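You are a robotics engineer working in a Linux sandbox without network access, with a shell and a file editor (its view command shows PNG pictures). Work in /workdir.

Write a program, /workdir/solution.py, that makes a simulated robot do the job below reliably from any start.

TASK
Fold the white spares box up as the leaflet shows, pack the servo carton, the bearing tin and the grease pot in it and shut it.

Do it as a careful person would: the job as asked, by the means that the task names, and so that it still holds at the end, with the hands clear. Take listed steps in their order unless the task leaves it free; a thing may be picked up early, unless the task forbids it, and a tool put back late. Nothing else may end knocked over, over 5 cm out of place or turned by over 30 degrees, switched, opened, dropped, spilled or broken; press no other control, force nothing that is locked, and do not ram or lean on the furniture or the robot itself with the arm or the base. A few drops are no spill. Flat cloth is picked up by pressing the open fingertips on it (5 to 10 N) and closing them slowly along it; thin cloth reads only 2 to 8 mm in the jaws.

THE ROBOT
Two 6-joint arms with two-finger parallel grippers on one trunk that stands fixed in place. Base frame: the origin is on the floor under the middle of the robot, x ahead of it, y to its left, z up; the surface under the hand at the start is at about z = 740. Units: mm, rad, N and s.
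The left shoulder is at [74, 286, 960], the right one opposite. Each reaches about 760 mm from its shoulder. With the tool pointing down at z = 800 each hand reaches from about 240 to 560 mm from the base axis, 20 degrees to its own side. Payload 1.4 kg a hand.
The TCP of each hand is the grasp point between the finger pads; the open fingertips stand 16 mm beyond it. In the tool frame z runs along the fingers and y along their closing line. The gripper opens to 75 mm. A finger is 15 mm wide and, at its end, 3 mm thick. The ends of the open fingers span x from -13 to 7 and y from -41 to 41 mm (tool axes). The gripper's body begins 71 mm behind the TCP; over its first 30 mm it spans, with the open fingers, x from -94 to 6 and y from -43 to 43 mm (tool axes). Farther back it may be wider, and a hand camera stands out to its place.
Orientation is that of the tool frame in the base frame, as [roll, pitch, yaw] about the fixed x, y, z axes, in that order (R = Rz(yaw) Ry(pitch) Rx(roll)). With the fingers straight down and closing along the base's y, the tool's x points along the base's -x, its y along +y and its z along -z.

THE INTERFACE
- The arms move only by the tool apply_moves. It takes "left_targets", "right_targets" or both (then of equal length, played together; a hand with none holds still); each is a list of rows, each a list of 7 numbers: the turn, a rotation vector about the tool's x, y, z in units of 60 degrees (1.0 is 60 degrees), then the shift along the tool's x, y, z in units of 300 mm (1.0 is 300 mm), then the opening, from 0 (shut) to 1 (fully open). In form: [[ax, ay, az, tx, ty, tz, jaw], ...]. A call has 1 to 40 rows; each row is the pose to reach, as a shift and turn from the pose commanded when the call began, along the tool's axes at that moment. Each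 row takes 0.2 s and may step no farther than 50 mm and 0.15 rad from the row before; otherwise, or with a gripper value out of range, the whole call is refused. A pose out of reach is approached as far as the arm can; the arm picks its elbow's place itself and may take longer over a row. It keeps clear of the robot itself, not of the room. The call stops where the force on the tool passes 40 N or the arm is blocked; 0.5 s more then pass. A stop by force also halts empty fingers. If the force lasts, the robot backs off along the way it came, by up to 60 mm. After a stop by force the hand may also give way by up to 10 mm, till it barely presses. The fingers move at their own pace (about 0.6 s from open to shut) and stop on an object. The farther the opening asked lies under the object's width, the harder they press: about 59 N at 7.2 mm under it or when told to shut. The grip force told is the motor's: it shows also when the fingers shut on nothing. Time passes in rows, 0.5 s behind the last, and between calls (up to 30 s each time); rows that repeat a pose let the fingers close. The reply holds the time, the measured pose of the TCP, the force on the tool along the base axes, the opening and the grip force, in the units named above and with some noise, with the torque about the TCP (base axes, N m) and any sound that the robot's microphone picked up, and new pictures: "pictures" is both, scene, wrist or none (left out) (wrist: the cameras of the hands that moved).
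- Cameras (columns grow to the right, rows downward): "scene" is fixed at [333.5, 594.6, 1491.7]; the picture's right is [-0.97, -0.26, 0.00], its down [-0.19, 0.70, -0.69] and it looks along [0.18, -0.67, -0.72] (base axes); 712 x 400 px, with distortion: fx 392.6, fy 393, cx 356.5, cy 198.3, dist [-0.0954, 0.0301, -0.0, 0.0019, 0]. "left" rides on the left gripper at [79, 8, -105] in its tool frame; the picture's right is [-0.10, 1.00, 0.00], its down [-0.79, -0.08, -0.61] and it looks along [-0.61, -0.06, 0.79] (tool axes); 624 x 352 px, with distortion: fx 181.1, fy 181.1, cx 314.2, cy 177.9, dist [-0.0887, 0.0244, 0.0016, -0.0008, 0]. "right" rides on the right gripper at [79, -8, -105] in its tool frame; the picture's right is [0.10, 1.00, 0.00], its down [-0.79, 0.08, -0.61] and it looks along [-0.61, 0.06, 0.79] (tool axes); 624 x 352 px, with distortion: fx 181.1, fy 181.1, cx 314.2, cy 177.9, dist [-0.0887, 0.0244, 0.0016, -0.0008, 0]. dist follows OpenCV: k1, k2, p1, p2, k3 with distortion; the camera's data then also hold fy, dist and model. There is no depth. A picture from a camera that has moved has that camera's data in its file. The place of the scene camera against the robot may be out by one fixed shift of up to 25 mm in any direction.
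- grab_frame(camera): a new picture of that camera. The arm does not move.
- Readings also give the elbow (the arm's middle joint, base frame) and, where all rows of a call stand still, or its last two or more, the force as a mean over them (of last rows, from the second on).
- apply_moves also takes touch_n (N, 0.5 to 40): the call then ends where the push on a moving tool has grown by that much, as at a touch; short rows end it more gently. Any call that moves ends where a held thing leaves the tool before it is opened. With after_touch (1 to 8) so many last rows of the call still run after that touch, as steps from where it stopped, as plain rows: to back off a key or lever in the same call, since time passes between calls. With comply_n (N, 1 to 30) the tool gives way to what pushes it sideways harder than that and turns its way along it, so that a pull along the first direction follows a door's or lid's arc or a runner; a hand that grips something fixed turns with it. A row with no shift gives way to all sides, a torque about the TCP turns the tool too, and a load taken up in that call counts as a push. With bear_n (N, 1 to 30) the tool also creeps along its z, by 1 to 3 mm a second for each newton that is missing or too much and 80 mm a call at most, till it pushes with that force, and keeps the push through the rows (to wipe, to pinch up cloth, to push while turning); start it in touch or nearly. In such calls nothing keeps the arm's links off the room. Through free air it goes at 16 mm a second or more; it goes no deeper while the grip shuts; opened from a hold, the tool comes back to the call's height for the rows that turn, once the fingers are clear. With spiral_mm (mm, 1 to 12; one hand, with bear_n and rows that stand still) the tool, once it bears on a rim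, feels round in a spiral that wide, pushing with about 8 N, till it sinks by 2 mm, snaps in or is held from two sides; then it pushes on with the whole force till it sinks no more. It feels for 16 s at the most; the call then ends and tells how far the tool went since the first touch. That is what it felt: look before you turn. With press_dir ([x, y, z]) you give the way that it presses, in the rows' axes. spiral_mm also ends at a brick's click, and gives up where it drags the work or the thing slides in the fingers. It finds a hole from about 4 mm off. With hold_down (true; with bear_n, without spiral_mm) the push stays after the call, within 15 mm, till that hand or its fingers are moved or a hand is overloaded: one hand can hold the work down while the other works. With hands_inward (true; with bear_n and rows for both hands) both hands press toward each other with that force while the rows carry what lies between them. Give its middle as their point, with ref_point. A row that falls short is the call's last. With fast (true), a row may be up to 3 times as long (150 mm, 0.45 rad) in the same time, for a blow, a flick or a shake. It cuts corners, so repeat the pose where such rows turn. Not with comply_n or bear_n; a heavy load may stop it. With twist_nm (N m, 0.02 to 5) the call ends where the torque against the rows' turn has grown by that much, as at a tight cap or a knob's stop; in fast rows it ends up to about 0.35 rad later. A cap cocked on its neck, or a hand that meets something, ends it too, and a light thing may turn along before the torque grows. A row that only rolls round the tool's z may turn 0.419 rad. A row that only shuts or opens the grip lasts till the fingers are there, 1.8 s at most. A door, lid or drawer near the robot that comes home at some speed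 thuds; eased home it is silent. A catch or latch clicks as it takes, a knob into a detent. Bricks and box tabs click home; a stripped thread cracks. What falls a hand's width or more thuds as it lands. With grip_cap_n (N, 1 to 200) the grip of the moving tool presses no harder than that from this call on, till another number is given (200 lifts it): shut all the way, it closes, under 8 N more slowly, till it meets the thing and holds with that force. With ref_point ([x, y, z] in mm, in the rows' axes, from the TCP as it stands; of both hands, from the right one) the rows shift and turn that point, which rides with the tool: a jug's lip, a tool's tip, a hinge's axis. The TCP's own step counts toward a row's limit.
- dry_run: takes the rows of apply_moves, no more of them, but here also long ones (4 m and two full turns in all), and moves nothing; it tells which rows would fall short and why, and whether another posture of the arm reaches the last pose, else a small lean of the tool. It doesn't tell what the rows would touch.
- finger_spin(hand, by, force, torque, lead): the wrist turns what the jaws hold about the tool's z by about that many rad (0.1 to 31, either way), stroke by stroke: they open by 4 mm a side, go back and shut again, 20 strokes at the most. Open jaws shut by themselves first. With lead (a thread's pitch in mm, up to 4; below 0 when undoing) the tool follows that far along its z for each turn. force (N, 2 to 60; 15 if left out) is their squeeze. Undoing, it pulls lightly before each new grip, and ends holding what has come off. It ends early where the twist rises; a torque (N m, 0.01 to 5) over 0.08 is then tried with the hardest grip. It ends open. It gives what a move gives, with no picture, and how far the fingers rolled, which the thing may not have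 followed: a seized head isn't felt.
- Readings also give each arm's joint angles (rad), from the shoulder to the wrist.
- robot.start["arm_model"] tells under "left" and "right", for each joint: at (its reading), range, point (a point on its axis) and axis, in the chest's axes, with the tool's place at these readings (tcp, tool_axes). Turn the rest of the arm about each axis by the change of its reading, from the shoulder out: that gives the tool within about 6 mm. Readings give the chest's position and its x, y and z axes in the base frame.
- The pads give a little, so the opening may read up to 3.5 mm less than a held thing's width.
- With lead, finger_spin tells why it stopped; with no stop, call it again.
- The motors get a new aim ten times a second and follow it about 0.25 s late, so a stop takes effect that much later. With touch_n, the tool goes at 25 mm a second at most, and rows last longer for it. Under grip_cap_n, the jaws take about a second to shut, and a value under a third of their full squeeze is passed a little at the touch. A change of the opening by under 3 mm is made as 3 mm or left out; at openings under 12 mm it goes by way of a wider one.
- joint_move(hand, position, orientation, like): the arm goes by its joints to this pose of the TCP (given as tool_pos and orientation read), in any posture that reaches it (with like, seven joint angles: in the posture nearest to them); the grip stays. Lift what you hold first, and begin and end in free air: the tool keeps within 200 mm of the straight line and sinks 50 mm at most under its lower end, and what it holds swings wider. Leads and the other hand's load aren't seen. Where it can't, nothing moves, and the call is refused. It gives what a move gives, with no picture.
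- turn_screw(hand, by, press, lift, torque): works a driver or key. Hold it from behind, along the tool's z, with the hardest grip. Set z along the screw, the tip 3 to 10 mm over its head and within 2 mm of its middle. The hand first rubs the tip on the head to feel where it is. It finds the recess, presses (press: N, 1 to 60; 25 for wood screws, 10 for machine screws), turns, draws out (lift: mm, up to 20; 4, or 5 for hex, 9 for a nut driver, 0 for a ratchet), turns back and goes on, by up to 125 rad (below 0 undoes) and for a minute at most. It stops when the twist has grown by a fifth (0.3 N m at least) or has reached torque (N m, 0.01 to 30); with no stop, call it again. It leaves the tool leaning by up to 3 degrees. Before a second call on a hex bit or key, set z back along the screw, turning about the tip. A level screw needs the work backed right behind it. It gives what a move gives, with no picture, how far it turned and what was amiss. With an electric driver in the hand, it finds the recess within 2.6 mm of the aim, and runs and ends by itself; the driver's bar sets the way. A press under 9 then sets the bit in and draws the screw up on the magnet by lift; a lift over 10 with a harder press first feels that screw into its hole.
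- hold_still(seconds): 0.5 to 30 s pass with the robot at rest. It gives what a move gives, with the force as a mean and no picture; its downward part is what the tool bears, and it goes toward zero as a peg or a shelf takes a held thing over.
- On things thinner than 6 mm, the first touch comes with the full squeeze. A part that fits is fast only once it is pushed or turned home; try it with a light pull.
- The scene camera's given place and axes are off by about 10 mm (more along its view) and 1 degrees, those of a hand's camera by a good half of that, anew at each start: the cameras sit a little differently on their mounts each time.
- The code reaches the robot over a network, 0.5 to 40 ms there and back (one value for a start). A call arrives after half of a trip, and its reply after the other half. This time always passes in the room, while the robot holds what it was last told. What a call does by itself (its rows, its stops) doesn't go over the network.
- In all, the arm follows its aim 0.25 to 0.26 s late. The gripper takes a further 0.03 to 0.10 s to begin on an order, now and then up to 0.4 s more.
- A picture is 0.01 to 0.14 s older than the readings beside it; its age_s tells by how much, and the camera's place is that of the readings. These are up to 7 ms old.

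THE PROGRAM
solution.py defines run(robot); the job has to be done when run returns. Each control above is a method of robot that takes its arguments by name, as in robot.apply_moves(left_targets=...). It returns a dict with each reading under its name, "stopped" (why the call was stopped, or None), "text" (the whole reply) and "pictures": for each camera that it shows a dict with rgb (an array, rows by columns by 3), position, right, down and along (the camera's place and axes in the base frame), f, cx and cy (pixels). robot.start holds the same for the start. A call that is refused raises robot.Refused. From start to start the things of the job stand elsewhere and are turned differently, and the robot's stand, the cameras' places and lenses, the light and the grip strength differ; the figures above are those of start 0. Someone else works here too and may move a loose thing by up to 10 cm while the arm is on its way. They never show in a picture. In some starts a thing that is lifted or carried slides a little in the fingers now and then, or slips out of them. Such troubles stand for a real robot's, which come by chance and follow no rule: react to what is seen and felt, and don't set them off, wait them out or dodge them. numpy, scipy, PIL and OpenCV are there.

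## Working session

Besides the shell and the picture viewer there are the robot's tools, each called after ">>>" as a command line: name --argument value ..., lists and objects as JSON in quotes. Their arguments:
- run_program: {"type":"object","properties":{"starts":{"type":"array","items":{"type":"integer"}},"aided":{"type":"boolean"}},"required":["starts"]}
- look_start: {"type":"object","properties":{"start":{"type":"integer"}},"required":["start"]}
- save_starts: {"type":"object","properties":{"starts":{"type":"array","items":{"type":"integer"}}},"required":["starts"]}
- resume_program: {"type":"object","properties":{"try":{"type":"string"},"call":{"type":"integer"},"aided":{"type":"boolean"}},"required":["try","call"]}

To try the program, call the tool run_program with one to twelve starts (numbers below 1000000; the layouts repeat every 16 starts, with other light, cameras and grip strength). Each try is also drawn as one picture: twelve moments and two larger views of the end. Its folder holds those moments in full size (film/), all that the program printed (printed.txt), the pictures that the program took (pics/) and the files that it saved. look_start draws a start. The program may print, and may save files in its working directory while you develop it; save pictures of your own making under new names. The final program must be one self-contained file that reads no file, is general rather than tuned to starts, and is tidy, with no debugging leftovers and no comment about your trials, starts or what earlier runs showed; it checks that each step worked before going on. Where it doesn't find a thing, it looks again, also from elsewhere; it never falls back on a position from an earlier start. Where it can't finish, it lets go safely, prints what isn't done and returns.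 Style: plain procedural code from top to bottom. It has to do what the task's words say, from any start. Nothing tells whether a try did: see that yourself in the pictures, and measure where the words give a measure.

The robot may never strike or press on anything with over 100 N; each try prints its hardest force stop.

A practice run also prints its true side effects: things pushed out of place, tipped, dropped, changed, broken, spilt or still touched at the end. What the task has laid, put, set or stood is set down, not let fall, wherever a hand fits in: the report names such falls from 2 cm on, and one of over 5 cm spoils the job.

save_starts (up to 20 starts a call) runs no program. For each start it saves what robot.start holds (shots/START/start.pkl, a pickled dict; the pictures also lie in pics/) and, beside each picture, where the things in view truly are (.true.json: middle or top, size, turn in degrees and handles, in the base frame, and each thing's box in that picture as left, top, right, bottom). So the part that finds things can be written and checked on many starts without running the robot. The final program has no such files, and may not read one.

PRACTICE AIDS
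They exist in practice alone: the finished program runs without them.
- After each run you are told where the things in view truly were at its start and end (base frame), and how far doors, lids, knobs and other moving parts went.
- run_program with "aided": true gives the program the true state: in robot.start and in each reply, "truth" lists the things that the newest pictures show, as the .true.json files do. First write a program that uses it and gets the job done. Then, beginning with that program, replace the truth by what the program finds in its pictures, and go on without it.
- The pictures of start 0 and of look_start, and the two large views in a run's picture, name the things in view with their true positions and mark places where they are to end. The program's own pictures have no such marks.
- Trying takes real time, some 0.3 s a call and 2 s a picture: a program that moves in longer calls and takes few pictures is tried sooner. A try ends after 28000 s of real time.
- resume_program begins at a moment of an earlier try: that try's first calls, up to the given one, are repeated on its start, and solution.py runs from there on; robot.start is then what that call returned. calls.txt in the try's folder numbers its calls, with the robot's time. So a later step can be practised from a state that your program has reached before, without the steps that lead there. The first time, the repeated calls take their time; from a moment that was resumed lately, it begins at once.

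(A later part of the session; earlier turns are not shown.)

```bash
cd /workdir; cat src/e_fold.py
```

```text
# -------------------------------------------------------------- folding the body

def nip(hand, crease, way, length, heading, lean):
    """Raise a flat panel a little: one finger presses behind its crease, the other grips its cut edge and tips it up."""
    way, axes = vec(*way, 0), plan_frame()[1]
    spin = np.cross(axes @ way, UP)

    def pose(inner, tilt, width, jaw, z=CARD, down=0.0, lift=0.0):
        c, s = way2(tilt)
        tip, tool, _, _ = at(*(vec(*crease, z + s * width / 2) + way * (inner + c * width / 2)), heading, lean)
        return tip, rot(spin * np.radians(tilt)) @ tool, jaw, np.r_[-UP * down, spin * c * width / 2 * (down + 2 * lift)]

    inner = length + 8 - JAW
    come_over(hand, raised(pose(inner, -2, JAW, JAW), 75))
    move({hand: [pose(inner, -2, JAW, JAW, 12), pose(inner, -2, JAW, JAW), pose(inner, -2.3, JAW, JAW, CARD, 16, -6)]})
    move({hand: [pose(inner, -2.3, JAW - 8, 0, CARD, 16, -6)]}, rest=4, grip_cap_n=6)
    move({hand: [pose(inner, -2.3, JAW - 8, 0, CARD, 25, -6)]})
    move({hand: [pose(inner, -2.3, JAW - 8, 0, CARD, 25, -6)]}, rest=1, grip_cap_n=15)
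    width = opening(hand)
    inner = min((fingers(hand, pad) - vec(*crease, 0)) @ way for pad in (-1, 1))
    tsay("  shut w%.1f in%.1f F%s" % (width, inner, ints(S["reply"][hand + "_force"] @ axes)))  #D
    if width > length:
        edges = [length * way2(degrees) + vec(width - length, -CARD) for degrees in (15, 30, 44)]
        move({hand: [pose(inner, np.degrees(np.arctan2(up, out)), np.hypot(up, out), 0, CARD, 25, 5) for out, up in edges]}, step=6)
        tsay("  up w%.1f" % opening(hand))  #D
    move({hand: [(*aimed_pose(hand)[:2], JAW, np.zeros(3))]}, grip_cap_n=200)
    lift_off(hand, height=75)


def bend_over(hand, other, name, crease, way, length, heading, lean, moment, end, seconds=0):
    """Get under a panel's raised edge and bend it to an angle from which it springs back to about upright."""
    way, lever, angle = vec(*way, 0), length - 15, fold(name)
    edge, below = length * way2(angle) - vec(0, 3)

    def pose(out, z, inward=0.0, up=0.0):
        return at(*(vec(*crease, z) + way * out), heading, lean, 0, UP * up - way * inward)

    def finger():
        place = fingers(hand) - vec(*crease, 0)
        return place @ way, place[2]

    def spot(degrees):
        c, s = way2(degrees)
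        if degrees < 90:
            return off + length * c, max(length * s - np.interp(degrees, (72, 90), (below, 15)), 3)
        return off + lever * c, lever * s + 1.5 - 1.5 * c

    def push(degrees, effort):
        c, s = way2(degrees)
        reach, along = np.interp(degrees, (75, 95), (length, lever)), np.interp(degrees, (35, 70), (2.5, 0.7))
        return effort / reach * vec(s, c) + along * vec(c, -s)

    travel({hand: [pose(max(edge, 0) + 13, 75)]})
    move({hand: [pose(max(edge, 0) + 13, 3), pose(edge, 3, 2.5)]}, step=10, rest=1)
    expect(name, angle, 30)
    off = np.clip(finger()[0] - edge, -3, 7)
    tsay("  touch %s off %.1f" % (ints(finger()), off))  #D
    effort, aim, lift = 0.45 * moment, angle, 0.0
    for _ in range(20):
        aim = min(max(angle + 18, aim), end)
        braced(hand, other, pose(*spot(aim), *push((angle + aim) / 2, effort) + vec(0, lift)))
        out, z = finger() - vec(off, 0)
        angle = np.degrees(max(np.arccos(np.clip(out / length, -1, 1)) * (out > 0), np.arctan2(z - 1.5, out) % (2 * np.pi)))
        expect(name, max(fold(name), 0.65 * (min(angle, end) - 12)), 0)
        tsay("  aim %.0f m%.0f l%.1f got %.0f %s" % (aim, effort, lift, angle, ints([out, z])))  #D
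        if angle > end - 6 or np.hypot(out, z) > length + 4:
            break
        if 30 < angle < 70:
            below = np.clip(length * way2(angle)[1] - z, 9, 16)
        effort = np.clip(effort + 1.6 * (aim - angle - 4), 0.3 * moment, 1.5 * moment)
        lift = np.clip(lift + 0.2 * (spot(aim)[1] - z), -3, 4) if angle < 60 else lift / 2
    if seconds:
        S["robot"].hold_still(seconds=seconds)
    braced(hand, other, pose(*spot(min(angle, end))))
    move({hand: [pose(*spot(a)) for a in (130, 90) if a < angle]
          + [pose(spot(min(angle, 60))[0] + 8, spot(min(angle, 90))[1]), pose(edge + 8 if angle < 90 else off + 28, 80)]}, step=10)
    travel({hand: [standing_by(hand)]})
    lift_off(other)


def fold_side(side):
    hand, other = S["hands"][::side]
    name, crease, way = panel("side", side), (91.5 * side, min(52 * side, 0)), (side, 0)
    if fold(name) < 13:
        expect(name, 17, 15)
        nip(hand, crease, way, 50.5, -90 * side, (0, -10 if side > 0 else 15))
    else:
        hold(other, *((-50, -25, -85, (8, 26)) if side > 0 else (55, -37, -70, (-14, -22))))
        bend_over(hand, other, name, crease, way, 50.5, -90 if side > 0 else 82, (-8 * side, -12 * side), 215, 148, 3)
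        for ear in ("front ear", "back ear"):
            expect(panel(ear, side), -6, 8)


def fold_ear(hand, side, end):
    """Start an ear with a twist between the fingers, which spares its wall, and push it round."""
    name, wall = panel("back ear" if end > 0 else "front ear", side), panel("side", side)
    hinge, angle = 91.5 + 42 / np.tan(np.radians(fold(wall))), fold(name)
    first = -85 if side < 0 and end < 0 else -90 * end
    pad = side * np.sign(tool_axes(first)[0, 1])

    def pose(degrees, force=0.0, jaw=36, lever=47, z=33, pad=pad):
        c, s = way2(degrees)
        return at((hinge - lever * s) * side, (70.7 + lever * c) * end, z, first + side * end * np.clip(1.25 * degrees, 0, 65),
                  (0, -8 * end), jaw, (-force * side * c, -force * end * s, 0), pad)

    expect(name, 80, 21)
    expect(wall, fold(wall), 7)
    if angle < 40:
        travel({hand: [pose(angle, 0, 54, 38, 85, 0)]})
        move({hand: [pose(angle, 0, 54, 38, pad=0)]})
        move({hand: [pose(angle, 0, 9, 38, pad=0)] * 3 + [pose(a, 0, 9, 38, pad=0) for a in np.linspace(angle, 52, 4)]}, step=12, rest=1)
        tsay("  twisted")  #D
        move({hand: [pose(56, 1.2, 9, 40), pose(62, 1.2, 22, 43), pose(68, 1.2)]}, step=6)
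    else:
        travel({hand: [pose(angle - 20, z=85)]})
        move({hand: [pose(angle - 20), pose(68, 1.2)]}, step=15)
    angle, effort = 68, 1.2
    for _ in range(10):
        aim = min(angle + 24, 130)
        move({hand: [pose(aim, effort)]}, step=10, rest=1)
        x, y, _ = fingers(hand, pad)
        angle = np.degrees(np.arctan2(hinge - x * side, y * end - 70.7)) % 360
        tsay("    aim %.0f got %.0f effort %.1f" % (aim, angle, effort))  #D
        if angle > 125:
            break
        effort = np.clip(effort + 0.064 * (aim - angle), 0, 3)
    move({hand: [pose(120), pose(95), pose(65), pose(65, z=85)]})


def ear_angles(end):
    return [fold(panel("back ear" if end > 0 else "front ear", side)) for side in (-1, 1)]


def fold_ears(end):
    hand, other = S["hands"][::end]
    hold(other, -12, -45 * end, 0, (0, 28 * end))
    for side, angle in zip((-1, 1), ear_angles(end)):
        if angle < 62:
            fold_ear(hand, side, end)
    travel({hand: [standing_by(hand)]})
    lift_off(other)


def front_chain(front, top, inner, length):
    """Where (y, z) a point of the inner wall lies for these folds."""
    return vec(-74.1, 1.5) + vec(-1, 1) * (50.9 * way2(front) + 7 * way2(front + top) + length * way2(front + top + inner))


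def curl():
    return fold("top") + fold("inner")


def front_edge():
    return front_chain(fold("front"), fold("top"), fold("inner"), 48.5)


def lift_front_edge():
    expect("top", 5, 4)
    expect("inner", 15, 15)
    nip(S["hands"][1], (-25, -125), (0, -1), 55.5, 0, (0, 0))


def raise_front():
    """Get under the free edge of the front, and swing the front wall up against the ears."""
    other, hand = S["hands"]
    y, z = front_edge()
    if z < 13:
        return lift_front_edge()

    def lifted(degrees):
        (c, s), lean = way2(degrees), np.interp(degrees, (20, 65), (28, 14))
        y, z = vec(-74.1 - 104 * c, 104 * s) + 18 * way2(lean - 90) - 2 * way2(lean)
        return at(-6, y, max(z, 3), 0, (0, lean), 0, (0, 3.7, 2 * c))

    hold(other, -14, 25, 0, (0, -25))
    for name, degrees, spread in (("front", 43, 25), ("top", 10, 7), ("inner", fold("inner"), 12)):
        expect(name, degrees, spread)
    first = np.degrees(np.arctan2(z, -74.1 - y))
    travel({hand: [at(-6, y - 30, max(z + 20, 70), 0, (0, 28))]})
    move({hand: [at(-6, y - 22, max(z - 22, 3), 0, (0, 28)), at(-6, y + 2, max(z - 22, 3), 0, (0, 28), 0, (0, 1, 0))]}, step=12)
    steer(hand, [lifted(a) for a in (22, 35, 50, 65, 82, 97) if a > first], 7, 2)
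    move({hand: [at(-6, y, z, 0, (0, 14)) for y, z in ((-80, 88), (-125, 85), (-135, 125))]}, step=15)
    lift_off(other)
    for side in (-1, 1):
        for name in (panel("side", side), panel("front ear", side)):
            expect(name, fold(name), 6)


def crease_top():
    """Clamp the inner wall straight right down to the top's outer crease and swing it inward, so that this crease gives."""
    other, hand = S["hands"]

    def pose(wall, slope, jaw=0.0, down=0.0, forward=0.0, out=-2.0):
        y, z = front_chain(wall, 0, 0, -7) + out * way2(180 - slope)
        return placed(vec(-6, y, z), about("x", 90 - slope) @ tool_axes(0, (10, 0)), jaw, (0, forward, -down))

    wall = fold("front")
    y, z = front_edge() - front_chain(wall, 0, 0, -7)
    first = np.degrees(np.arctan2(z, -y))
    hold(other, -14, 145, 0, (0, -22))
    travel({hand: [pose(wall, first, 44, out=72)]})
    move({hand: [pose(wall, first, 44)]}, step=15)
    move({hand: [pose(wall, first)]}, rest=4, grip_cap_n=200)
    if not 1 < opening(hand) < 10:
        raise Trouble("the fingers did not get the inner wall")
    tsay("  clamped %s j%.1f" % (ints(fingers(hand)), opening(hand)))  #D
    expect("front", wall, 15)
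    expect("inner", fold("inner"), 12)
    if np.hypot(*fingers(hand)[1:] - front_chain(0, 0, 0, -57.9)) > 54.5:
        raise Trouble("the fingers did not get down to the top's crease")
    for name, degrees, spread in (("front", 42, 0), ("top", 46, 6), ("inner", 14, 12)):
        expect(name, degrees, spread)
    push = 3.5
    for slope in (max(first, 72), 88, 105, 122):
        for _ in range(3):
            # The front wall is kept low, or it would swing up in place of the crease.
            c, s = way2(wall)
            move({hand: [pose(28, slope, 0, push * c, -push * s)]}, step=10, rest=1)
            y, z = fingers(hand)[1:] - front_chain(0, 0, 0, -57.9)
            wall = np.degrees(np.arctan2(z, -y))
            push = np.clip(push + 0.08 * (wall - 24), 3.5, 7.5)
            tsay("  %d wall %d r%.1f push %.1f j%.1f" % (slope, wall, np.hypot(y, z), push, opening(hand)))  #D
            if wall < 44:
                break
    move({hand: [pose(50, 115, 0, 2, 1), pose(68, 118, 0, 2, 2), pose(82, 122, 0, 2, 3)]}, step=10, rest=1)
    tsay("  up %s j%.1f" % (ints(fingers(hand)), opening(hand)))  #D
    move({hand: [pose(65, 112), pose(44, 100)]}, step=10)
    move({hand: [pose(44, 100, 36)]}, rest=2)
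    move({hand: [pose(44, 100, 36, out=75)]})
    lift_off(other)


def right_side(side):
    """Push a side wall that has sagged outward upright again."""
    other, hand = S["hands"]
    name = panel("side", side)
    out = 96 + 42 / np.tan(np.radians(fold(name)))

    def pose(x, z, force=0.0):
        return at(x * side, -40, z, 0 if side > 0 else 70, (-4 * side, 10), 0, (-force * side, 0, 0))

    hold(other, -36 if side > 0 else -16, 40, 0, (0, -30))
    expect(name, 82, 7)
    travel({hand: [pose(out + 12, 125)]})
    move({hand: [pose(out + 12, 40)]})
    steer(hand, [pose(94, 40, 3)], 3, 2)
    move({hand: [pose(out + 6, 40), pose(out + 6, 125)]}, step=15)
    lift_off(other)


def rolled():
    return fold("front") > 78 and curl() > 160


def roll_front():
    """Bend the inner wall over the ears and down, and squeeze it to the front wall so that its tabs find their slots."""
    other, hand = S["hands"]
    wall, bend = fold("front"), curl()

    def pose(wall, bend, lever, forward=0.0, down=0.0, wide=False, off=0):
        """One fingertip on the inner wall, the other behind the front wall."""
        slope, lean = wall + bend, np.interp(wall + bend, (175, 245), (34, 3))
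        y, z = front_chain(wall, 0.65 * bend, 0.35 * bend, lever) - (1.5 + off) * way2(90 - slope)
        jaw = (vec(y + 74.1, z - 1.5) @ way2(90 - wall) + 1.5) / np.sin(np.radians(wall + lean))
        return at(-6, y, z, 0, (0, lean), 48 if wide else jaw, (0, forward, -down), 1)

    hold(other, -14, 30, 0, (0, -28))
    first = pose(wall, bend, 23, wide=True, off=18)
    travel({hand: [raised(first, 125)]})
    move({hand: [first]}, grip_cap_n=14)
    for name, degrees, spread in (("front", 45, 15), ("top", 48, 6), ("inner", fold("inner") + 20, 25)):
        expect(name, degrees, spread)
    stations = ((50, 72, 1.8, 0.7), (65, 78, 2.6, 1.2), (80, 85, 3.2, 2))
    steer(hand, [pose(a, max(b, bend + 2), 23, forward, down, True) for a, b, forward, down in stations if a > wall], 4, 1)
    for _ in range(3):
        # With the inner wall eased, the ears slip out from under it.
        steer(hand, [pose(88, 82, 31, 3.8, 1)], 3.5, 2)
        steer(hand, [pose(88, 95, 36, 2.5, 3.5), pose(88, 110, 37, 2, 5), pose(88, 124, 37, 2, 6)], 4, 2)
        if fingers(hand, 1)[2] < 43:
            break
        move({hand: [pose(88, 100, 36, 3, 3)]}, step=8)
    steer(hand, [pose(88, 137, 37, 2, 4.5), pose(89, 150, 37, 2, 3)], 4, 2)
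    if fingers(hand, 1)[2] > 33 or opening(hand) > S["jaw"][hand] + 6:
        raise Trouble("the inner wall did not go down")
    lift_off(other)
    travel({other: [standing_by(other)]})
    move({hand: [at(-6, -65, 13, 0, (0, 0), 26, -UP)]}, step=6, rest=1)
    close_front()


def close_front():
    """Squeeze the inner wall to the front wall, and tip the hand so that the inner finger drives the tabs into their slots."""
    hand = S["hands"][1]

    def pose(jaw, down=0.0, lean=0.0):
        return at(-6, -69.5 - 0.4 * lean, 13 - 0.1 * lean, 0, (0, -lean), jaw, (0, 0, -down))

    for _ in range(4):
        move({hand: [pose(26)]}, step=6, rest=1, grip_cap_n=200)
        move({hand: [pose(0)]}, rest=7, grip_cap_n=45)
        tsay("  %s j%.1f g%.0f" % (ints(fingers(hand)), opening(hand), S["reply"][hand + "_grip_force"]))  #D
        if not 11 < opening(hand) < 22:
            break
    if not 6 < opening(hand) < 11.5:
        raise Trouble("the inner wall did not close up to the front wall")
    for lean, down, grip in ((10, 9, 25), (20, 11, 25), (20, 3, 8)):
        move({hand: [pose(0, down, lean)]}, step=6, rest=2, grip_cap_n=grip)
        tsay("  lean %d %s j%.1f g%.0f" % (np.degrees(np.arcsin(-hand_pose(hand)[1][:, 2] @ plan_frame()[1][:, 1])), ints(fingers(hand)), opening(hand), S["reply"][hand + "_grip_force"]))  #D
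    move({hand: [pose(0, 0, 20)]})
    move({hand: [pose(40, 0, 20)]}, rest=2, grip_cap_n=200)
    move({hand: [pose(40, 0, 8), at(-6, -71, 40, 0, (0, 0), 40), at(-6, -71, 85, 0, (0, 0), 40)]}, step=20)
    may_spring_back()
    for name, degrees in (("front", 90), ("top", 82), ("inner", 97)):
        know(name, degrees)
    for side in (-1, 1):
        expect(panel("side", side), 89, 3)
        expect(panel("front ear", side), 90, 1)


def locked():
    """Whether the front stands rolled and its tabs were heard to click, or have stood several tries."""
    return rolled() and (S["clicks"] > 1 or S["presses"] > 3)


def lock_front():
    """Roll the front; then press on it till its tabs click home, and squeeze it again if they don't."""
    hand = S["hands"][1]
    if not rolled():
        return roll_front()
    travel({hand: [at(-6, -71, 72, 0)]})
    for down in (5, 16, 25):
        move({hand: [at(-6, -71, 56, 0, (0, 0), 0, (0, 0, -down))]}, step=6, rest=2)
        tsay("  %s" % ints(fingers(hand)))  #D
    S["presses"] += 1
    lift_off(hand)
    if S["clicks"] < 2:
        move({hand: [at(-6, -70, z, 0, (0, 0), 40) for z in (85, 30)]})
        close_front()


def front_grip(x, z, jaw, turn, down=0.0, lean=0, place=None):
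    return at(x, -70.6, z, turn, (lean, 0), jaw, (0, 0, -down), frame=plan_frame(place))


def pinch_front(x, down=0.0, lean=0, turn=None):
    """Take the rolled front wall between the fingers."""
    hand = S["hands"][1]
    if turn is None:
        turn = min((0, 180), key=lambda turn: wrist_turn(hand, front_grip(x, 22, 0, turn)))
    travel({hand: [front_grip(x, 85, 45, turn, 0, lean)]})
    move({hand: [front_grip(x, 22, 45, turn, 0, lean)]})
    move({hand: [front_grip(x, 22, 5, turn, 0, lean)]}, rest=4)
    if not 5.5 < opening(hand) < 16:
        raise Trouble("the fingers did not get the front wall")
    if down:
        move({hand: [front_grip(x, 21, 5, turn, down, lean)]})


def press_ears():
    """Bend the back ears right round to their walls, so that they stay clear of the back crease."""
    hand, other = S["hands"]
    pinch_front(0, 10, 20)
    for side, angle in zip((-1, 1), ear_angles(1)):
        def pose(degrees, force=0.0, z=30):
            c, s = way2(degrees)
            return at((91.5 - 43 * s) * side, 70.7 + 43 * c, z, -90, (6 * side, -39), 0, (-force * side * c, -force * s, 0))

        if angle < 90:
            expect(panel("back ear", side), 95, 15)
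            travel({hand: [pose(angle - 35, z=85)]})
            move({hand: [pose(angle - 35), pose(70, 0.3), pose(100, 1), pose(125, 1.6), pose(150, 2.2), pose(168, 3.5)]}, step=10, rest=20)
            tsay("  pressed %s" % ints(fingers(hand)))  #D
            move({hand: [pose(150), pose(120), pose(95), pose(70), pose(65, z=85)]}, step=15)
    travel({hand: [standing_by(hand)]})
    let_go(other)


def slide_box(goal, x=0):
    """Slide and turn the box by its front wall, as far toward a place as the wrist turns."""
    hand, start, change = S["hands"][1], S["x"][PLACE], way_to(goal)
    places = [start + f * change for f in np.linspace(0, 1, 9)]
    counts = {turn: np.cumprod([wrist_turn(hand, front_grip(x, 23, 5, turn, place=place)) < 102 for place in places]).sum()
              for turn in (0, 180)}
    turn = max(counts, key=counts.get)
    pinch_front(x, turn=turn)
    loosen_box(12, 5)
    move({hand: [front_grip(x, 23, 5, turn, place=place) for place in places[:counts[turn]]]}, step=15, rest=1)
    S["x"][PLACE] = places[counts[turn] - 1]
    let_go(hand)
```

```bash
cd /workdir; cat src/f_lid.py src/z_dbg.py mk.sh
```

```text
# ------------------------------------------------------------------- the lid

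def lid_frame(back, lid):
    """Origin on the lid's crease; axes across the lid, along it and out of its inner face."""
    return vec(0, *(vec(74.1, 1.5) + 51 * way2(back))), about("x", back + lid)


def lid_slope():
    return fold("back") + fold("lid")


def raise_lid(end):
    """Tip the box to get a finger under its lid, and swing the lid and the back wall up."""
    hand, other = S["hands"]
    origin, axes = plan_frame()
    foot, first = vec(0, -75.6, 0), lid_slope()

    def grip(tilt, down=0.0):
        turn = about("x", tilt)
        return at(0, -70.6, 21, 0, (0, 0), 5, (0, 0, -down), frame=(origin + axes @ (foot - turn @ foot), axes @ turn))

    def pose(y, z, forward=0.0, up=0.0):
        return at(0, y, z, 0, (0, -45), 0, (0, -forward, up))

    def pushing(degrees, force):
        (c, s), back = way2(degrees), min(degrees, 92)
        y, z = vec(74.1, 1.5) + 51 * way2(back) + 112 * way2(degrees) + 3 * vec(s, -c)
        return pose(y, z - 0.6 * max(45 - degrees, 0), force * s, force * c)

    pinch_front(0)
    travel({hand: [pose(335, 90)]})
    if first < 8:
        move({other: [grip(10)], hand: [pose(325, 10)]}, step=10)
    move({hand: [pose(325, 8), pose(250, 8)]}, step=15)
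    tsay("  tilted")  #D
    move({other: [grip(0, 5)], hand: [pose(243, 18, 0, 0.6)]}, step=10)
    expect("back", 48, 20)
    expect("lid", 0.6 * max(end - 104, 0), 10)
    move({hand: [pushing(a, 1.7) for a in (25, 45, 60, 75)]}, step=20)
    steer(hand, [pushing(a, 2 if a < 95 else 2.7) for a in np.arange(end, 84, -12)[::-1]], 5, 2)
    move({hand: [pushing(a, 0) for a in (100, 85, 70, 55)] + [pose(235, 120), pose(270, 165), pose(265, 225)]}, step=20)
    tsay("  let go")  #D
    S["stage"] = "open"
    let_go(other)


def flatten_lid():
    """Lay the lid on the table again, to work on its flap."""
    hand, other = S["hands"]

    def pose(degrees, force=0.0):
        c, s = way2(degrees)
        return at(0, 74 + 120 * c, 3 + 120 * s, 0, (0, -10), 0, (0, force * s, -force * c))

    first = max(fold("back") + 15, 30)
    pinch_front(0, 5)
    expect("back", 4, 12)
    travel({hand: [raised(pose(first), 215)]})
    move({hand: [pose(first)]})
    move({hand: [pose(a, force) for a, force in ((45, 0.5), (30, 1), (15, 2), (0, 4)) if a < first]}, step=12, rest=15)
    move({hand: [pose(15, 1), pose(30), pose(45), pose(62)]}, step=12)
    S["stage"] = "lid"
    let_go(other)


def fold_flap():
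    hand, other = S["hands"]
    if fold("flap") < 15:
        expect("flap", 19, 15)
        nip(hand, (0, 262.6), (0, 1), 43.4, 0, (0, 0))
    else:
        hold(other, 0, 175, 0, (5, 28))
        bend_over(hand, other, "flap", (0, 262.6), (0, 1), 43.4, 0, (0, -10), 275, 170, 4)
    expect("back", fold("back"), 3)


def turn_box():
    park(S["hands"][0])
    slide_box(S["shut place"], 50)
    S["stage"] = "turned" if lies_at(S["shut place"], 40, 10) else "turning"
    expect("back", fold("back"), 7)
    expect("lid", fold("lid"), 5)


def on_wing(side, back, lid, wing, jaw, away=0.0, force=(0, 0, 0), cross=0.0, aside=0.0):
    """Fingers astride a wing, from the flap's end or (with cross) more from its outer edge."""
    origin, axes = lid_frame(back, lid)
    out, along, (c, s) = vec(side * way2(wing)[0], 0, way2(wing)[1]), vec(0, 1, 0), way2(wing / 26 - 5 - cross)
    up, across = c * along - s * out, c * out + s * along
    up = unit(up + 0.06 * (wing / 90) ** 2 * side * np.cross(along, out))
    tip = vec((87.2 + aside) * side, 106, 0) + 34 * out + away * up
    return placed(origin + axes @ tip, axes @ np.array([across, np.cross(-up, across), -up]).T, jaw, force)


def wings_in():
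    return lid_slope() > 126 and min(fold("wing-"), fold("wing+")) > 75


def take_wing(side, folds, wing):
    """Shut a hand's fingers, which stand astride a wing, on it."""
    hand = S["hands"][side > 0]
    move({hand: [on_wing(side, *folds, wing, 0, 0, (0, -1.5 * (side < 0), 0))]}, step=8, rest=4, grip_cap_n=200)
    tsay("  pinched j%.1f %s" % (opening(hand), ints((hand_pose(hand)[0] - aimed_pose(hand)[0]) @ plan_frame()[1])))  #D
    if not 0.8 < opening(hand) < 8:
        raise Trouble("the fingers did not get a wing")


def lift_by_wing(rest, taken, wing):
    """Pull the lid upright by one wing: a flat one is hooked by its end, a bent one taken by its outer edge."""
    hand = S["hands"][0]

    def hook(share, gap, depth=15, pull=0.0):
        (origin, axes), (c, s) = lid_frame(*rest + share * (taken - rest)), way2(wing)
        edge = origin + axes @ vec(-87.2 - 34 * c, 119, 34 * s)
        tip, tool, jaw, force = reachable(hand, at(*edge, wing, (0, 0), 66, (0, -pull, 0)))
        return tip + tool @ vec(0, S["mirror"] * (gap - jaw / 2), depth), tool, jaw, force

    if wing < 25:
        travel({hand: [raised(aimed_pose(hand), 190), hook(0, 14, -40)]})
        move({hand: [hook(0, 14), hook(0.1, 0, 17, 0.5), hook(0.4, 0, 15, 1), hook(0.7, 0, 14, 1.5)]}, step=12, rest=1)
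        tsay("  hooked")  #D
        tip, tool, _, force = on_wing(-1, *taken, wing, 0, 0, (0, -1.5, 0))
        move({hand: [(tip + 7 * unit(force), tool, 18, force)]}, step=8)
    else:
        travel({hand: [on_wing(-1, *rest, wing, 45, 45, cross=45)]})
        move({hand: [on_wing(-1, *rest, wing, 45, -5, cross=45)]}, step=15)
        move({hand: [on_wing(-1, *rest, wing, 0, -5, cross=45)]}, rest=5, grip_cap_n=12)
        tsay("  nipped j%.1f" % opening(hand))  #D
        move({hand: [on_wing(-1, *rest + f * (taken - rest), wing, 0, -3, (0, -1.5 * f, 0), 45 * (1 - f))
                     for f in (0.25, 0.5, 0.75, 1)]}, step=10)
    take_wing(-1, taken, wing)


def tuck_wings():
    """Take a wing in each hand, turn them in together, and carry the lid down till they are between the side walls."""
    hand, other = S["hands"]
    wing = {side: fold(panel("wing", side)) for side in (-1, 1)}
    sides, rest = {hand: -1, other: 1}, vec(fold("back"), fold("lid"))
    taken = rest + max(108 - rest.sum(), 0) * vec(0.8, 0.2)
    taken += max(84 - taken[0], 0) * vec(0.5, 0)

    def both(folds, angles, inward=0.0, down=0.0, jaw=0.0):
        return {h: [on_wing(side, *folds, max(wing[side], angle), jaw, 0, (-side * inward * (angle / 90) ** 2, -0.4 * down, -down))
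                    for angle in angles] for h, side in sides.items()}

    def lowered():
        for back, lid in ((91, 26), (94, 34), (95, 41), (95, 48), (94, 55), (92, 62)):
            move(both((back, max(lid, taken[1])), (92,), 2.5, 1.5), step=8, rest=1)
            tsay("  %d,%d %s" % (back, lid, " ".join("%s j%.1f" % (ints((hand_pose(h)[0] - aimed_pose(h)[0]) @ plan_frame()[1]), opening(h)) for h in S["hands"])))  #D
            if np.mean([hand_pose(h)[0][2] - aimed_pose(h)[0][2] for h in HANDS]) > 15:
                return False
        return True

    pinch_front(58, 5, -18)
    for name, spread in (("back", 20), ("lid", 20), ("wing-", 35), ("wing+", 35)):
        expect(name, fold(name), spread)
    lift_by_wing(rest, taken, wing[-1])

    # The hands need room between the box and the robot's chest, so the box is pushed out first.
    before, shift = hand_pose(other)[0], vec(max(S["tuck depth"] - S["x"][BOX], 0), 0, 0)
    move({hand: [on_wing(-1, *taken, wing[-1], 0, 0, (0, -0.5, -2))], other: [(*aimed_pose(other)[:3], np.zeros(3))]})
    S["x"][BOX] += shift[0]
    move({hand: [on_wing(-1, *taken, wing[-1], 0, 0, (0, -0.5, -2))],
          other: [(aimed_pose(other)[0] + shift + UP, *aimed_pose(other)[1:3], 1.5 * unit(shift))]}, step=10, rest=1)
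    S["x"][BOX:BOX + 2] += (hand_pose(other)[0] - before - shift)[:2]
    tsay("  slid %s" % ints(S["x"][PLACE]))  #D
    move({hand: [on_wing(-1, *taken, wing[-1], 0, 0, (0, -0.5, -2))]})
    let_go(other)
    travel({other: [at(150, -40, 150, 180, (0, 0), 40), on_wing(1, *taken, wing[1], 55, 50)]})
    move({other: [on_wing(1, *taken, wing[1], 55)]}, step=15)
    take_wing(1, taken, wing[1])

    loosen_box(8, 2)
    for name, degrees, spread in (("back", 43, 5), ("lid", 25, 12), ("wing-", 50, 12), ("wing+", 50, 12)):
        know(name, degrees, spread)
    may_spring_back()
    for name, degrees, spread in (("back", 85, 3), ("lid", 62, 12), ("wing-", 88, 2), ("wing+", 88, 2)):
        know(name, degrees, spread)
    for angles in ((0, 30, 60, 80, 95), (80, 70, 96), (80, 70, 97)):
        move(both(taken, angles, 3, 1), step=10, rest=2)
        tsay("  twisted %s" % " ".join("%s j%.1f" % (ints((hand_pose(h)[0] - aimed_pose(h)[0]) @ plan_frame()[1]), opening(h)) for h in S["hands"]))  #D
        if lowered():
            break
        move(both((94, max(taken[1], 30)), (90,)), step=10)
    move(both((92, 62), (90,)))
    move(both((92, 62), (90,), jaw=14), rest=2)
    move({h: [on_wing(side, 92, 62, 90, 14, 22), on_wing(side, 92, 62, 90, 14, 26, aside=28)] for h, side in sides.items()}, step=10)
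    tsay("  off")  #D
    move({h: [raised(on_wing(side, 84, 45, 90, 14, 26, aside=35), 185)] for h, side in sides.items()})


def push_lid():
    """Cradle the corner of lid and flap between the fingers and push it down into the box, the flap inward."""
    hand, other = S["hands"]

    def cradle(total, inward=0.0, down=0.0, out=0.0, width=34):
        elevation = np.interp(total, (145, 165, 180), (104, 112, 100))
        corner = vec(74.1, 1.5) + 51 * way2(84) + 137.5 * way2(total) + 2 * way2(total - 45)
        q, p = width * way2(total - elevation)
        y, z = corner + (q * way2(total + 90) - p * way2(total)) / 2 + out * way2(elevation + 20)
        return at(0, y, z, 0, (0, elevation - 90), width, (0, inward, -down))

    park(other)
    total = lid_slope()
    expect("lid", 90, 15)
    know("back", 84, 3)
    if total < 170:
        travel({hand: [raised(aimed_pose(hand), 190), cradle(total, out=45, width=46)]})
        move({hand: [cradle(total, out=10, width=42), cradle(total, 1), cradle(total, 1.5, 2)]}, step=10, rest=1)
        for slope, inward, down in ((150, 1.5, 3), (157, 2, 3), (165, 2, 4), (171, 1, 5)):
            if slope > total:
                move({hand: [cradle(slope, inward, down)]}, step=8, rest=1)
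                tsay("  %d %s" % (slope, ints((hand_pose(hand)[0] - aimed_pose(hand)[0]) @ plan_frame()[1])))  #D
        lift_off(hand, height=105)
        loosen_box(6, 1)
    travel({hand: [raised(aimed_pose(hand), max(fingers(hand)[2], 105)), at(0, -38, 105, 0, (0, 8))]})
    move({hand: [at(0, -38, 66, 0, (0, 8)), at(0, -38, 52, 0, (0, 8), 0, (0, 0, -10))]}, step=10, rest=10)
    tsay("  pressed %s" % ints(fingers(hand)))  #D
    lift_off(hand, height=120)


def shut_box():
    if not wings_in():
        return tuck_wings() if lies_at(S["shut place"], 22, 10) else turn_box()
    push_lid()


# -------------------------------------------------------------------- the job

def get_ready(robot):
    begin(robot)
    S["tag"] = "find"  #D
    find_blank(robot)
    meet_blank()
    survey([(30, 20, 80, 40, 0)])
    gauge()  #D
    S["tag"] = "clear"  #D
    clear_table()
    S["tag"] = "drag"  #D
    meet_blank()
    settle_blank()
    gauge()  #D
    observe()
    checkpoint("ready")  #D


def fold_body():
    S["place"] = S["blank place"]
    for side in (1, -1):
        persist("fold up side wall %d" % side, lambda: fold(panel("side", side)) > 70, fold_side, side, tries=10)
        S["place"] = S["body place"]
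        persist("slide the box back", lambda: lies_at(S["place"], 14, 6), drag_blank, S["place"])
    persist("lift the edge of the front", lambda: front_edge()[1] > 14, lift_front_edge)
    for end in (1, -1):
        persist("fold in the ears %d" % end, lambda: min(ear_angles(end)) >= 62, fold_ears, end)
    persist("raise the front", lambda: fold("front") > 24, raise_front)
    persist("crease the top of the front", lambda: fold("top") > 30 and curl() > 48, crease_top)
    for side in (1, -1):
        if fold(panel("side", side)) < 77 and not rolled():
            attempt("set a side wall upright", right_side, side)
            observe()
    persist("roll the front over and lock it", locked, lock_front, tries=12)
    persist("press the back ears in", lambda: min(ear_angles(1)) > 88, press_ears)


def fold_lid():
    S["stage"], S["place"] = "lid", S["lid place"]
    persist("slide the box over", lambda: lies_at(S["place"], 20, 6), slide_box, S["place"])
    persist("raise the back wall", lambda: fold("back") > 32, raise_lid, 112)
    persist("lay the lid down", lambda: fold("back") < 12, flatten_lid)
    persist("fold the flap", lambda: fold("flap") > 88, fold_flap, tries=10)
    persist("raise the lid", lambda: fold("back") > 32, raise_lid, 120)


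def pack_and_shut():
    S["place"] = None
    persist("turn the box", lambda: lies_at(S["shut place"], 14, 6), turn_box)
    S["stage"], S["place"] = "turned", S["shut place"]
    persist("pack the parts", lambda: all(map(inside, PARTS)), pack)
    S["place"] = None
    persist("shut the lid", lambda: wings_in() and lid_slope() > 174, shut_box, tries=13)
    park(*HANDS)


# ---- development only
import pickle, copy, time
np.set_printoptions(suppress=True)
LOG=[]; OUT=[]; SEEN={}; CK={}; TRUE={}; THINGS={}
FIX=False
def ints(v): return ','.join('%d'%round(float(a)) for a in v)
def note(kind,reply,shot=None,x=None):
    e={'kind':kind,'tag':S.get('tag'),'x':(S['x'] if x is None else x).copy(),'aim':dict(S['aim']),'stage':S.get('stage')}
    if reply is not None:
        e['reply']={k:v for k,v in reply.items() if k not in('pictures','text')}
        for t in reply.get('truth',[]):
            THINGS[t['name']]=t
            if 'now' in t and t['name'][17:] in NAMES: TRUE[NAMES[t['name'][17:]]]=t['now']
        for k,v in reply.items():
            if (k in('heard','stopped') or 'out of reach' in k) and v: say('!!',k[:12],str(v)[:90])
    if kind=='snap': e['shot']={k:v for k,v in shot.items() if k not in('smooth','level','robot')}; e['cov']=S['cov'].copy()
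    LOG.append(e)
def say(*a):
    OUT.append(' '.join(str(np.round(v,1)) if isinstance(v,(np.ndarray,float)) else str(v) for v in a))
def dump():
    pickle.dump({'ck':CK,'log':LOG,'S':{k:v for k,v in S.items() if k not in('robot','reply')}},open('log.pkl','wb'))
    open('out.txt','w').write('\n'.join(OUT)+'\n')
NAMES={'left side':'side-','right side':'side+','left front ear':'front ear-','right front ear':'front ear+','left back ear':'back ear-','right back ear':'back ear+','front wall':'front','wall top':'top','inner wall':'inner','back wall':'back','lid':'lid','lid flap':'flap','left lid wing':'wing-','right lid wing':'wing+'}
def short(k): return k.replace(' ear','E').replace('front','F').replace('back','B').replace('side','S').replace('wing','W').replace('inner','I').replace('top','T')
def tsay(label):
    b=THINGS.get('white spares box'); now={k:round(v) for k,v in TRUE.items()}
    if b: now['box']='%d,%d,%d,%d'%(b['centre'][0],b['centre'][1],b['yaw'],b['tilt'])
    ch={k:v for k,v in now.items() if (v!=SEEN.get(k) if k=='box' else abs(v-SEEN.get(k,0))>1)}; SEEN.update(ch)
    say(label,'|',' '.join('%s=%s'%(short(k),v) for k,v in sorted(ch.items())))
def tplace(t):
    p=vec(*t['centre'][:2],np.radians(t['yaw']))
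    if 'gauge' not in S: return p
    a,b=S['gauge']; d=wrap(b[2]-a[2]); return vec(*(b[:2]+rot(UP*d)[:2,:2]@(p-a)[:2]),p[2]+d)
def gauge():
    if 'white spares box' in THINGS:
        S.pop('gauge',None); S['gauge']=(tplace(THINGS['white spares box']),S['x'][PLACE].copy()); say('gauge',ints(way_to(S['gauge'][1],S['gauge'][0])*(1,1,57.3)),'at',ints(S['gauge'][1]*(1,1,57.3)))
def spotted(name,found):
    if name in THINGS:
        d=found[0]-tplace(THINGS[name]); say('  seen',name,ints(found[0][:2]),'err',ints(d[:2]),'%d'%((np.degrees(d[2])+90)%180-90) if 'cart' in name else '','e%.1f'%found[1])
def judge(found):
    x=found[0]; note('fit',None,x=x); o='OBS t%d %d/%d'%(S['reply'].get('clock',0),found[2],found[3])
    if 'white spares box' in THINGS:
        e=way_to(x[PLACE],tplace(THINGS['white spares box'])); bad={k:np.degrees(x[FOLD+CREASES.index(k)])-v for k,v in TRUE.items()}
        o+=' err '+ints(e*(1,1,57.3))+' '+' '.join('%s%+d'%(short(k),v) for k,v in bad.items() if abs(v)>3.5)
        wrong=[k for k,v in bad.items() if abs(v)>(22 if k in('top','inner') else 12)]
        if wrong or np.hypot(*e[:2])>12:
            o+=' VIS!'
            if FIX:
                for k,v in TRUE.items(): x[FOLD+CREASES.index(k)]=np.radians(v)
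                if np.hypot(*e[:2])>12: x[PLACE]-=e
                found=(x,found[1],1000,1000)
    tsay(o); return found
def mishap(t):
    import traceback; tsay('TROUBLE %s %s'%(str(t)[:110],[(f.name,f.lineno) for f in traceback.extract_tb(t.__traceback__)][1:3]))
    if True:
        for h in HANDS: snap(h)
    if globals().get('ONCE'): raise KeyboardInterrupt
class Counted:
    def __init__(s,r,n): s.r=r; s.n=n; s.Refused=r.Refused; s.start=r.start
    def __getattr__(s,k):
        f=getattr(s.r,k)
        def g(**kw):
            r=f(**kw); s.n+=1
            return r
        return g
def checkpoint(name):
    if 'RESUME' in globals() and S['robot'].n==N0[0]: return
    CK[name]=(S['robot'].n,copy.deepcopy({k:({a:b for a,b in v.items() if a!='pictures'} if k=='reply' else v) for k,v in S.items() if k!='robot'}),dict(TRUE),dict(THINGS))
    say('CK',name,S['robot'].n); dump()
    if name==globals().get('STOP'): raise KeyboardInterrupt
N0=[0]
def go(prefix):
    S['skip']=prefix; S['stage0']=S['stage']; fold_body(); fold_lid(); pack_and_shut()
def job(robot):
    get_ready(robot); fold_body(); fold_lid(); pack_and_shut()
def run(robot):
    t0=time.time()
    try:
        if 'RESUME' in globals():
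            import base64
            n,st,tr,th=pickle.loads(base64.b64decode(RESUME)); S['rival']=S['place']=None; S['tuck depth']=440; S.update(st); TRUE.update(tr); THINGS.update(th); S['robot']=Counted(robot,n); N0[0]=n
            exec(ENTRY,globals())
        else: job(Counted(robot,0))
        tsay('DONE')
    except KeyboardInterrupt: pass
    except Exception as e:
        import traceback; say('EXC',repr(e)[:150],[(f.name,f.lineno) for f in traceback.extract_tb(e.__traceback__)][1:])
        try: S['tag']='exc'; [snap(c) for c in HANDS+('scene',)]; tsay('at exc')
        except Exception: pass
    say('END wall %d cpu %d clock %d'%(time.time()-t0,time.process_time(),S['reply'].get('clock',0)),' '.join('%s=%d'%(short(k),v) for k,v in sorted(TRUE.items()))); dump()
#!/bin/bash
# dev build; print() of the job is silenced (goes to out.txt by mishap)
cd /workdir; cat src/[a-z]_*.py > solution.py; echo "print=lambda *a:None" >> solution.py; for a in "$@"; do echo "$a" >> solution.py; done; python -m py_compile solution.py
```

```bash
cd /workdir; cat o.sh; grep -n "" runs/067_start17/out.txt | sed -n '/roll the front/,$p' | cut -c1-200 | head -5; grep -n "CK" runs/067_start17/out.txt; sed -n '/CK pack/,$p' runs/067_start17/out.txt | cut -c1-220 | head -70; ls runs/067_start17 runs/067_start17/film
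```

```text
#!/bin/bash
# o.sh RUN [from-pattern] [extra grep -v pattern]: log of each start from the first line matching
cd /workdir; for d in runs/$(printf %03d $1)_*; do echo "== $d"; awk -v p="${2:-.}" 'f||$0~p{f=1;print}' $d/out.txt | grep -Ev "^  (measure|seen|grasp)|^gauge${3:+|$3}" | cut -c1-${W:-150}; done
151:CK roll the front over and lock it 350
152:  pressed -84,31,29 | BE-=172
153:  pressed 85,26,35 | BE+=172 BE-=100 box=413,55,18,0
154:OBS t635 768/1052 err 0,-1,0  | BE+=100
155:CK press the back ears in 369
26:CK ready 71
55:CK fold up side wall 1 131
57:CK slide the box back 140
83:CK fold up side wall -1 187
84:CK slide the box back 187
91:CK lift the edge of the front 213
101:CK fold in the ears 1 238
111:CK fold in the ears -1 263
119:CK raise the front 280
127:CK crease the top of the front 299
151:CK roll the front over and lock it 350
155:CK press the back ears in 369
157:CK slide the box over 381
165:CK raise the back wall 402
167:CK lay the lid down 418
183:CK fold the flap 455
192:CK raise the lid 476
195:CK turn the box 502
209:CK pack the parts 544
CK pack the parts 544
  hooked | box=373,10,-90,0 lid=17 T=83 W-=2
  pinched j2.0 -2,-5,-2 | W-=0
  slid 442,-4,-2 | box=446,12,-89,0 lid=22
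  pinched j2.0 0,-1,-2 | B=86 box=446,11,-89,0
  twisted -8,2,6 j3.3 5,9,4 j4.0 | box=445,6,-87,0 flap=97 lid=14 W+=87 W-=81
  91,26 -4,5,7 j3.3 4,10,5 j3.6 | box=444,6,-87,0 lid=20
  94,34 -4,6,9 j3.3 4,9,8 j3.6 | box=443,7,-87,0 lid=31
  95,41 -4,6,10 j3.3 3,8,10 j3.6 | box=442,8,-88,0 lid=39
  95,48 -1,5,10 j3.3 4,6,10 j3.3 | flap=99 lid=46 W-=84
  94,55 0,4,10 j3.3 4,5,11 j3.3 | lid=53 W-=86
  92,62 0,3,10 j3.3 4,4,11 j3.3 | lid=60
  off | box=407,11,-88,2
!! stopped stopped in row 15 (right hand): the held thing left the tool; the commanded pose is now th
  rivals [(188, 1003), (415, 1439)]
OBS t973 562/1469 err 0,4,0 T+36 I+43 lid-7 B-35 flap+7 FE-+13 FE++10 S-+13 S++11 VIS! | BE+=96 BE-=98 box=476,12,-73,0 flap=92 FE+=79 FE-=77 I=55 lid=30 S+=77 S-=77 T=42 W+=50 W-=50
OBS t984 1117/1740 err 0,2,0 T+3 F-39 I+54 B-41 FE-+15 FE++20 VIS! | 
TROUBLE the fingers did not get the front wall [('shut_box', 1996), ('turn_box', 1851)] | B=42 box=526,22,-75,0 F=0 FE+=61 FE-=71 I=52 S+=83 S-=81
OBS t1016 456/1417 err 6,2,1 F+48 I+57 FE-+22 FE++38 S+-5 VIS! | F=2
OBS t1023 1015/1856 err 2,1,0 F+100 I+96 FE++27 VIS! | 
TROUBLE the fingers did not get the front wall [('shut_box', 1996), ('turn_box', 1851)] | box=531,18,-71,0 FE+=73
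OBS t1055 709/1392 err 3,0,0 F+100 I+97 FE++23 VIS! | FE+=65
TROUBLE the fingers did not get the front wall [('shut_box', 1996), ('turn_box', 1851)] | box=541,16,-67,0 F=0 FE+=74 S+=92
OBS t1073 726/1443 err 4,0,0 F+100 I+95 FE++19 VIS! | box=542,16,-67,0 F=2 FE+=69 S+=83
TROUBLE the fingers did not get the front wall [('shut_box', 1996), ('turn_box', 1851)] | box=543,13,-65,0 FE+=91
OBS t1092 725/1375 err 4,0,0 F+100 I+94 FE++10 VIS! | FE+=79
TROUBLE the fingers did not get the front wall [('shut_box', 1996), ('turn_box', 1851)] | FE+=92
OBS t1111 669/1329 err 4,0,0 F+100 I+95 FE++10 VIS! | FE+=79
OBS t1131 629/1440 err 0,0,0 F+100 I+96 FE++18 VIS! | BE+=94 box=404,-15,-104,0 FE+=71 I=50 lid=28 S+=80
TROUBLE the fingers did not get the front wall [('shut_box', 1996), ('turn_box', 1851)] | FE+=89
OBS t1152 644/1448 err -1,-1,0 F+100 I+96 FE++10 VIS! | FE+=79
TROUBLE the fingers did not get the front wall [('shut_box', 1996), ('turn_box', 1851)] | FE+=87
OBS t1173 662/1442 err -1,-1,0 F+100 I+96 FE++10 VIS! | FE+=79
OBS t1192 589/1441 err 0,0,0 F+100 I+96 FE++14 VIS! | BE-=96 box=401,-15,-105,0 FE+=74
OBS t1199 868/1685 err -2,0,0 T+4 F+78 I+82 FE-+3 S--3 VIS! | 
TROUBLE the fingers did not get the front wall [('shut_box', 1996), ('turn_box', 1851)] | FE+=88
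OBS t1249 707/1419 err -2,0,1 T+3 F+78 I+82 FE-+3 S--4 VIS! | FE+=79
TROUBLE the fingers did not get the front wall [('shut_box', 1996), ('turn_box', 1851)] | FE+=87
OBS t1269 670/1385 err -2,-1,1 F+78 I+82 FE-+3 S--5 VIS! | FE+=79
TROUBLE the fingers did not get the front wall [('shut_box', 1996), ('turn_box', 1851)] | FE+=86
OBS t1289 677/1390 err -2,-1,1 F+78 I+82 FE-+3 S--5 VIS! | FE+=79
EXC Trouble('could not shut the lid') [('job', 2131), ('pack_and_shut', 2053), ('persist', 1116)]
at exc | 
END wall 2441 cpu 192 clock 1293 B=41 BE+=93 BE-=96 flap=92 F=2 FE+=78 FE-=70 I=50 lid=28 S+=79 S-=80 T=42 W+=49 W-=49
runs/067_start17:
calls.txt
film
film.png
log.pkl
out.txt
pics
printed.txt
solution.py

runs/067_start17/film:
00_0s.png
01_47s.png
02_105s.png
03_173s.png
04_243s.png
05_375s.png
06_516s.png
07_752s.png
08_881s.png
09_1023s.png
10_1197s.png
11_1293s.png
```

```bash
cd /workdir/dev; cat ser.py; cat mv.py; sed -n '/CK pack/,$p' ../runs/067_start22/out.txt | cut -c1-220 | head -50
```

```text
# ser.py RUN tagprefix first count names...: truth time series of moves within a tag
import pickle,sys,numpy as np,glob
N={'S-':'left side','S+':'right side','FE-':'left front ear','FE+':'right front ear','BE-':'left back ear','BE+':'right back ear','F':'front wall','T':'wall top','I':'inner wall','B':'back wall','lid':'lid','flap':'lid flap','W-':'left lid wing','W+':'right lid wing'}
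L=pickle.load(open(glob.glob('../runs/*%s/log.pkl'%sys.argv[1])[0],'rb'))['log']; T={}; i=0; box=''
for n,e in enumerate(L):
    r=e.get('reply')
    if not r: continue
    seen=set()
    for t in r.get('truth',[]):
        if 'now' in t: T[t['name'][17:]]=t['now']; seen.add(t['name'][17:])
        if t['name']=='white spares box': box='%.0f,%.0f,%.0f,%.0f'%(*t['centre'][:2],t['yaw'],t['tilt'])
    if e['tag'] and e['tag'].startswith(sys.argv[2]):
        if int(sys.argv[3])<=i<int(sys.argv[3])+int(sys.argv[4]):
            o=' '.join('%s%.0f%s'%(k,T[N[k]],'' if N[k] in seen else '?') for k in sys.argv[5:])
            if 'right_opening' in r: o+=' j%.0f,%.0f z%.0f,%.0f'%(r['left_opening'],r['right_opening'],r['left_tool_pos'][2]-756,r['right_tool_pos'][2]-756)
            print(i,e['kind'][0],'t%.0f'%r.get('clock',0),box,o)
        i+=1
# mv.py RUN first last : per move: each hand's place in the box frame, aim, force, sent-read gap
import sys
from view import *
exec(open('/workdir/dev/job.py').read())
exec(open('/workdir/dev/dbg.py').read().split('def run(')[0].replace('def note','def _note'))
L=load(None if sys.argv[1]=='-' else sys.argv[1]); M=[e for e in L if e['kind']=='move']
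for i,e in list(enumerate(M))[int(sys.argv[2]):int(sys.argv[3]) if len(sys.argv)>3 else None]:
    S['x']=e['x']; r=S['reply']=e['reply']; A=plan_frame()[1]; o='%d %s t%.0f'%(i,e['tag'],r['clock'])
    for h in HANDS:
        if h+'_tool_pos' not in r: continue
        q=read_joints(h); t,T=forward(h,true_joints(h,q))[:2]; a=forward(h,true_joints(h,e['aim'][h]))[0]
        o+=' | %s %s aim%s F%s gap%.0f j%.0f'%(h[0],np.round(in_box(t)).astype(int),np.round(in_box(a)).astype(int),np.round(r[h+'_force']@A).astype(int),np.linalg.norm(e['sent'][h][0]-read_pose(h,r)[0]),r[h+'_opening'])
    print(o,{k:round(v) for k,v in tangles(r.get('truth')).items() if abs(v)>1.5} if 'a' in sys.argv[4:] else '',r.get('sound',''),r['stopped'] or '')
CK pack the parts 691
  hooked | box=358,1,-91,0 lid=15 T=83 W-=2
  pinched j2.0 -3,-5,-1 | lid=18
  slid 444,0,-2 | box=430,1,-91,0 lid=22
  pinched j2.0 0,-2,-3 | B=86 box=431,1,-92,0
  twisted -6,5,5 j3.2 5,-2,3 j3.4 | box=428,5,-95,0 lid=18 W+=79 W-=89
  91,26 -5,6,7 j2.8 1,1,5 j3.2 | box=427,4,-94,0 lid=22
  94,34 -4,5,9 j2.8 1,1,7 j3.2 | box=427,4,-94,1 lid=31
  95,41 -3,5,10 j2.8 1,2,8 j3.2 | box=426,3,-94,1 lid=40 W+=81
  95,48 -3,4,8 j2.4 -2,2,9 j3.4 | box=426,1,-93,0 flap=101 lid=47 W+=84
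  94,55 -3,4,9 j2.4 -3,2,9 j3.6 | box=427,0,-93,0 lid=54 W+=86
  92,62 -3,4,9 j2.4 -3,3,9 j3.6 | box=428,0,-93,0 lid=61
  off | box=394,-3,-93,3 W-=86
!! stopped stopped in row 11 (right hand): the held thing left the tool; the commanded pose is now th
  rivals [(52, 839), (76, 1160)]
OBS t1166 173/857 err 3,-3,0 W++45 T-4 BE++9 B+40 W-+37 BE-+9 VIS! | B=43 BE+=89 BE-=89 box=313,-128,-49,6 flap=97 lid=54 W+=42 W-=50
OBS t1173 398/1623 err -7,28,-1 W++31 lid+58 F-26 T+8 BE++14 I+8 flap-11 B+54 W-+37 S++25 FE++4 VIS! | box=334,-117,-44,29 lid=26 W+=48
OBS t1208 491/1590 err 4,8,-1 W++50 lid+66 F-7 T-6 S--9 BE+-7 I+11 B+41 W-+72 VIS! | B=58 box=332,-121,-44,11 lid=30
EXC Trouble('the box was not found again') [('job', 2131), ('pack_and_shut', 2053), ('persist', 1114), ('observe', 1098)]
at exc | box=332,-122,-44,11
END wall 2453 cpu 191 clock 1241 B=58 BE+=88 BE-=89 flap=96 F=89 FE+=89 FE-=89 I=97 lid=30 S+=88 S-=88 T=82 W+=47 W-=50
```

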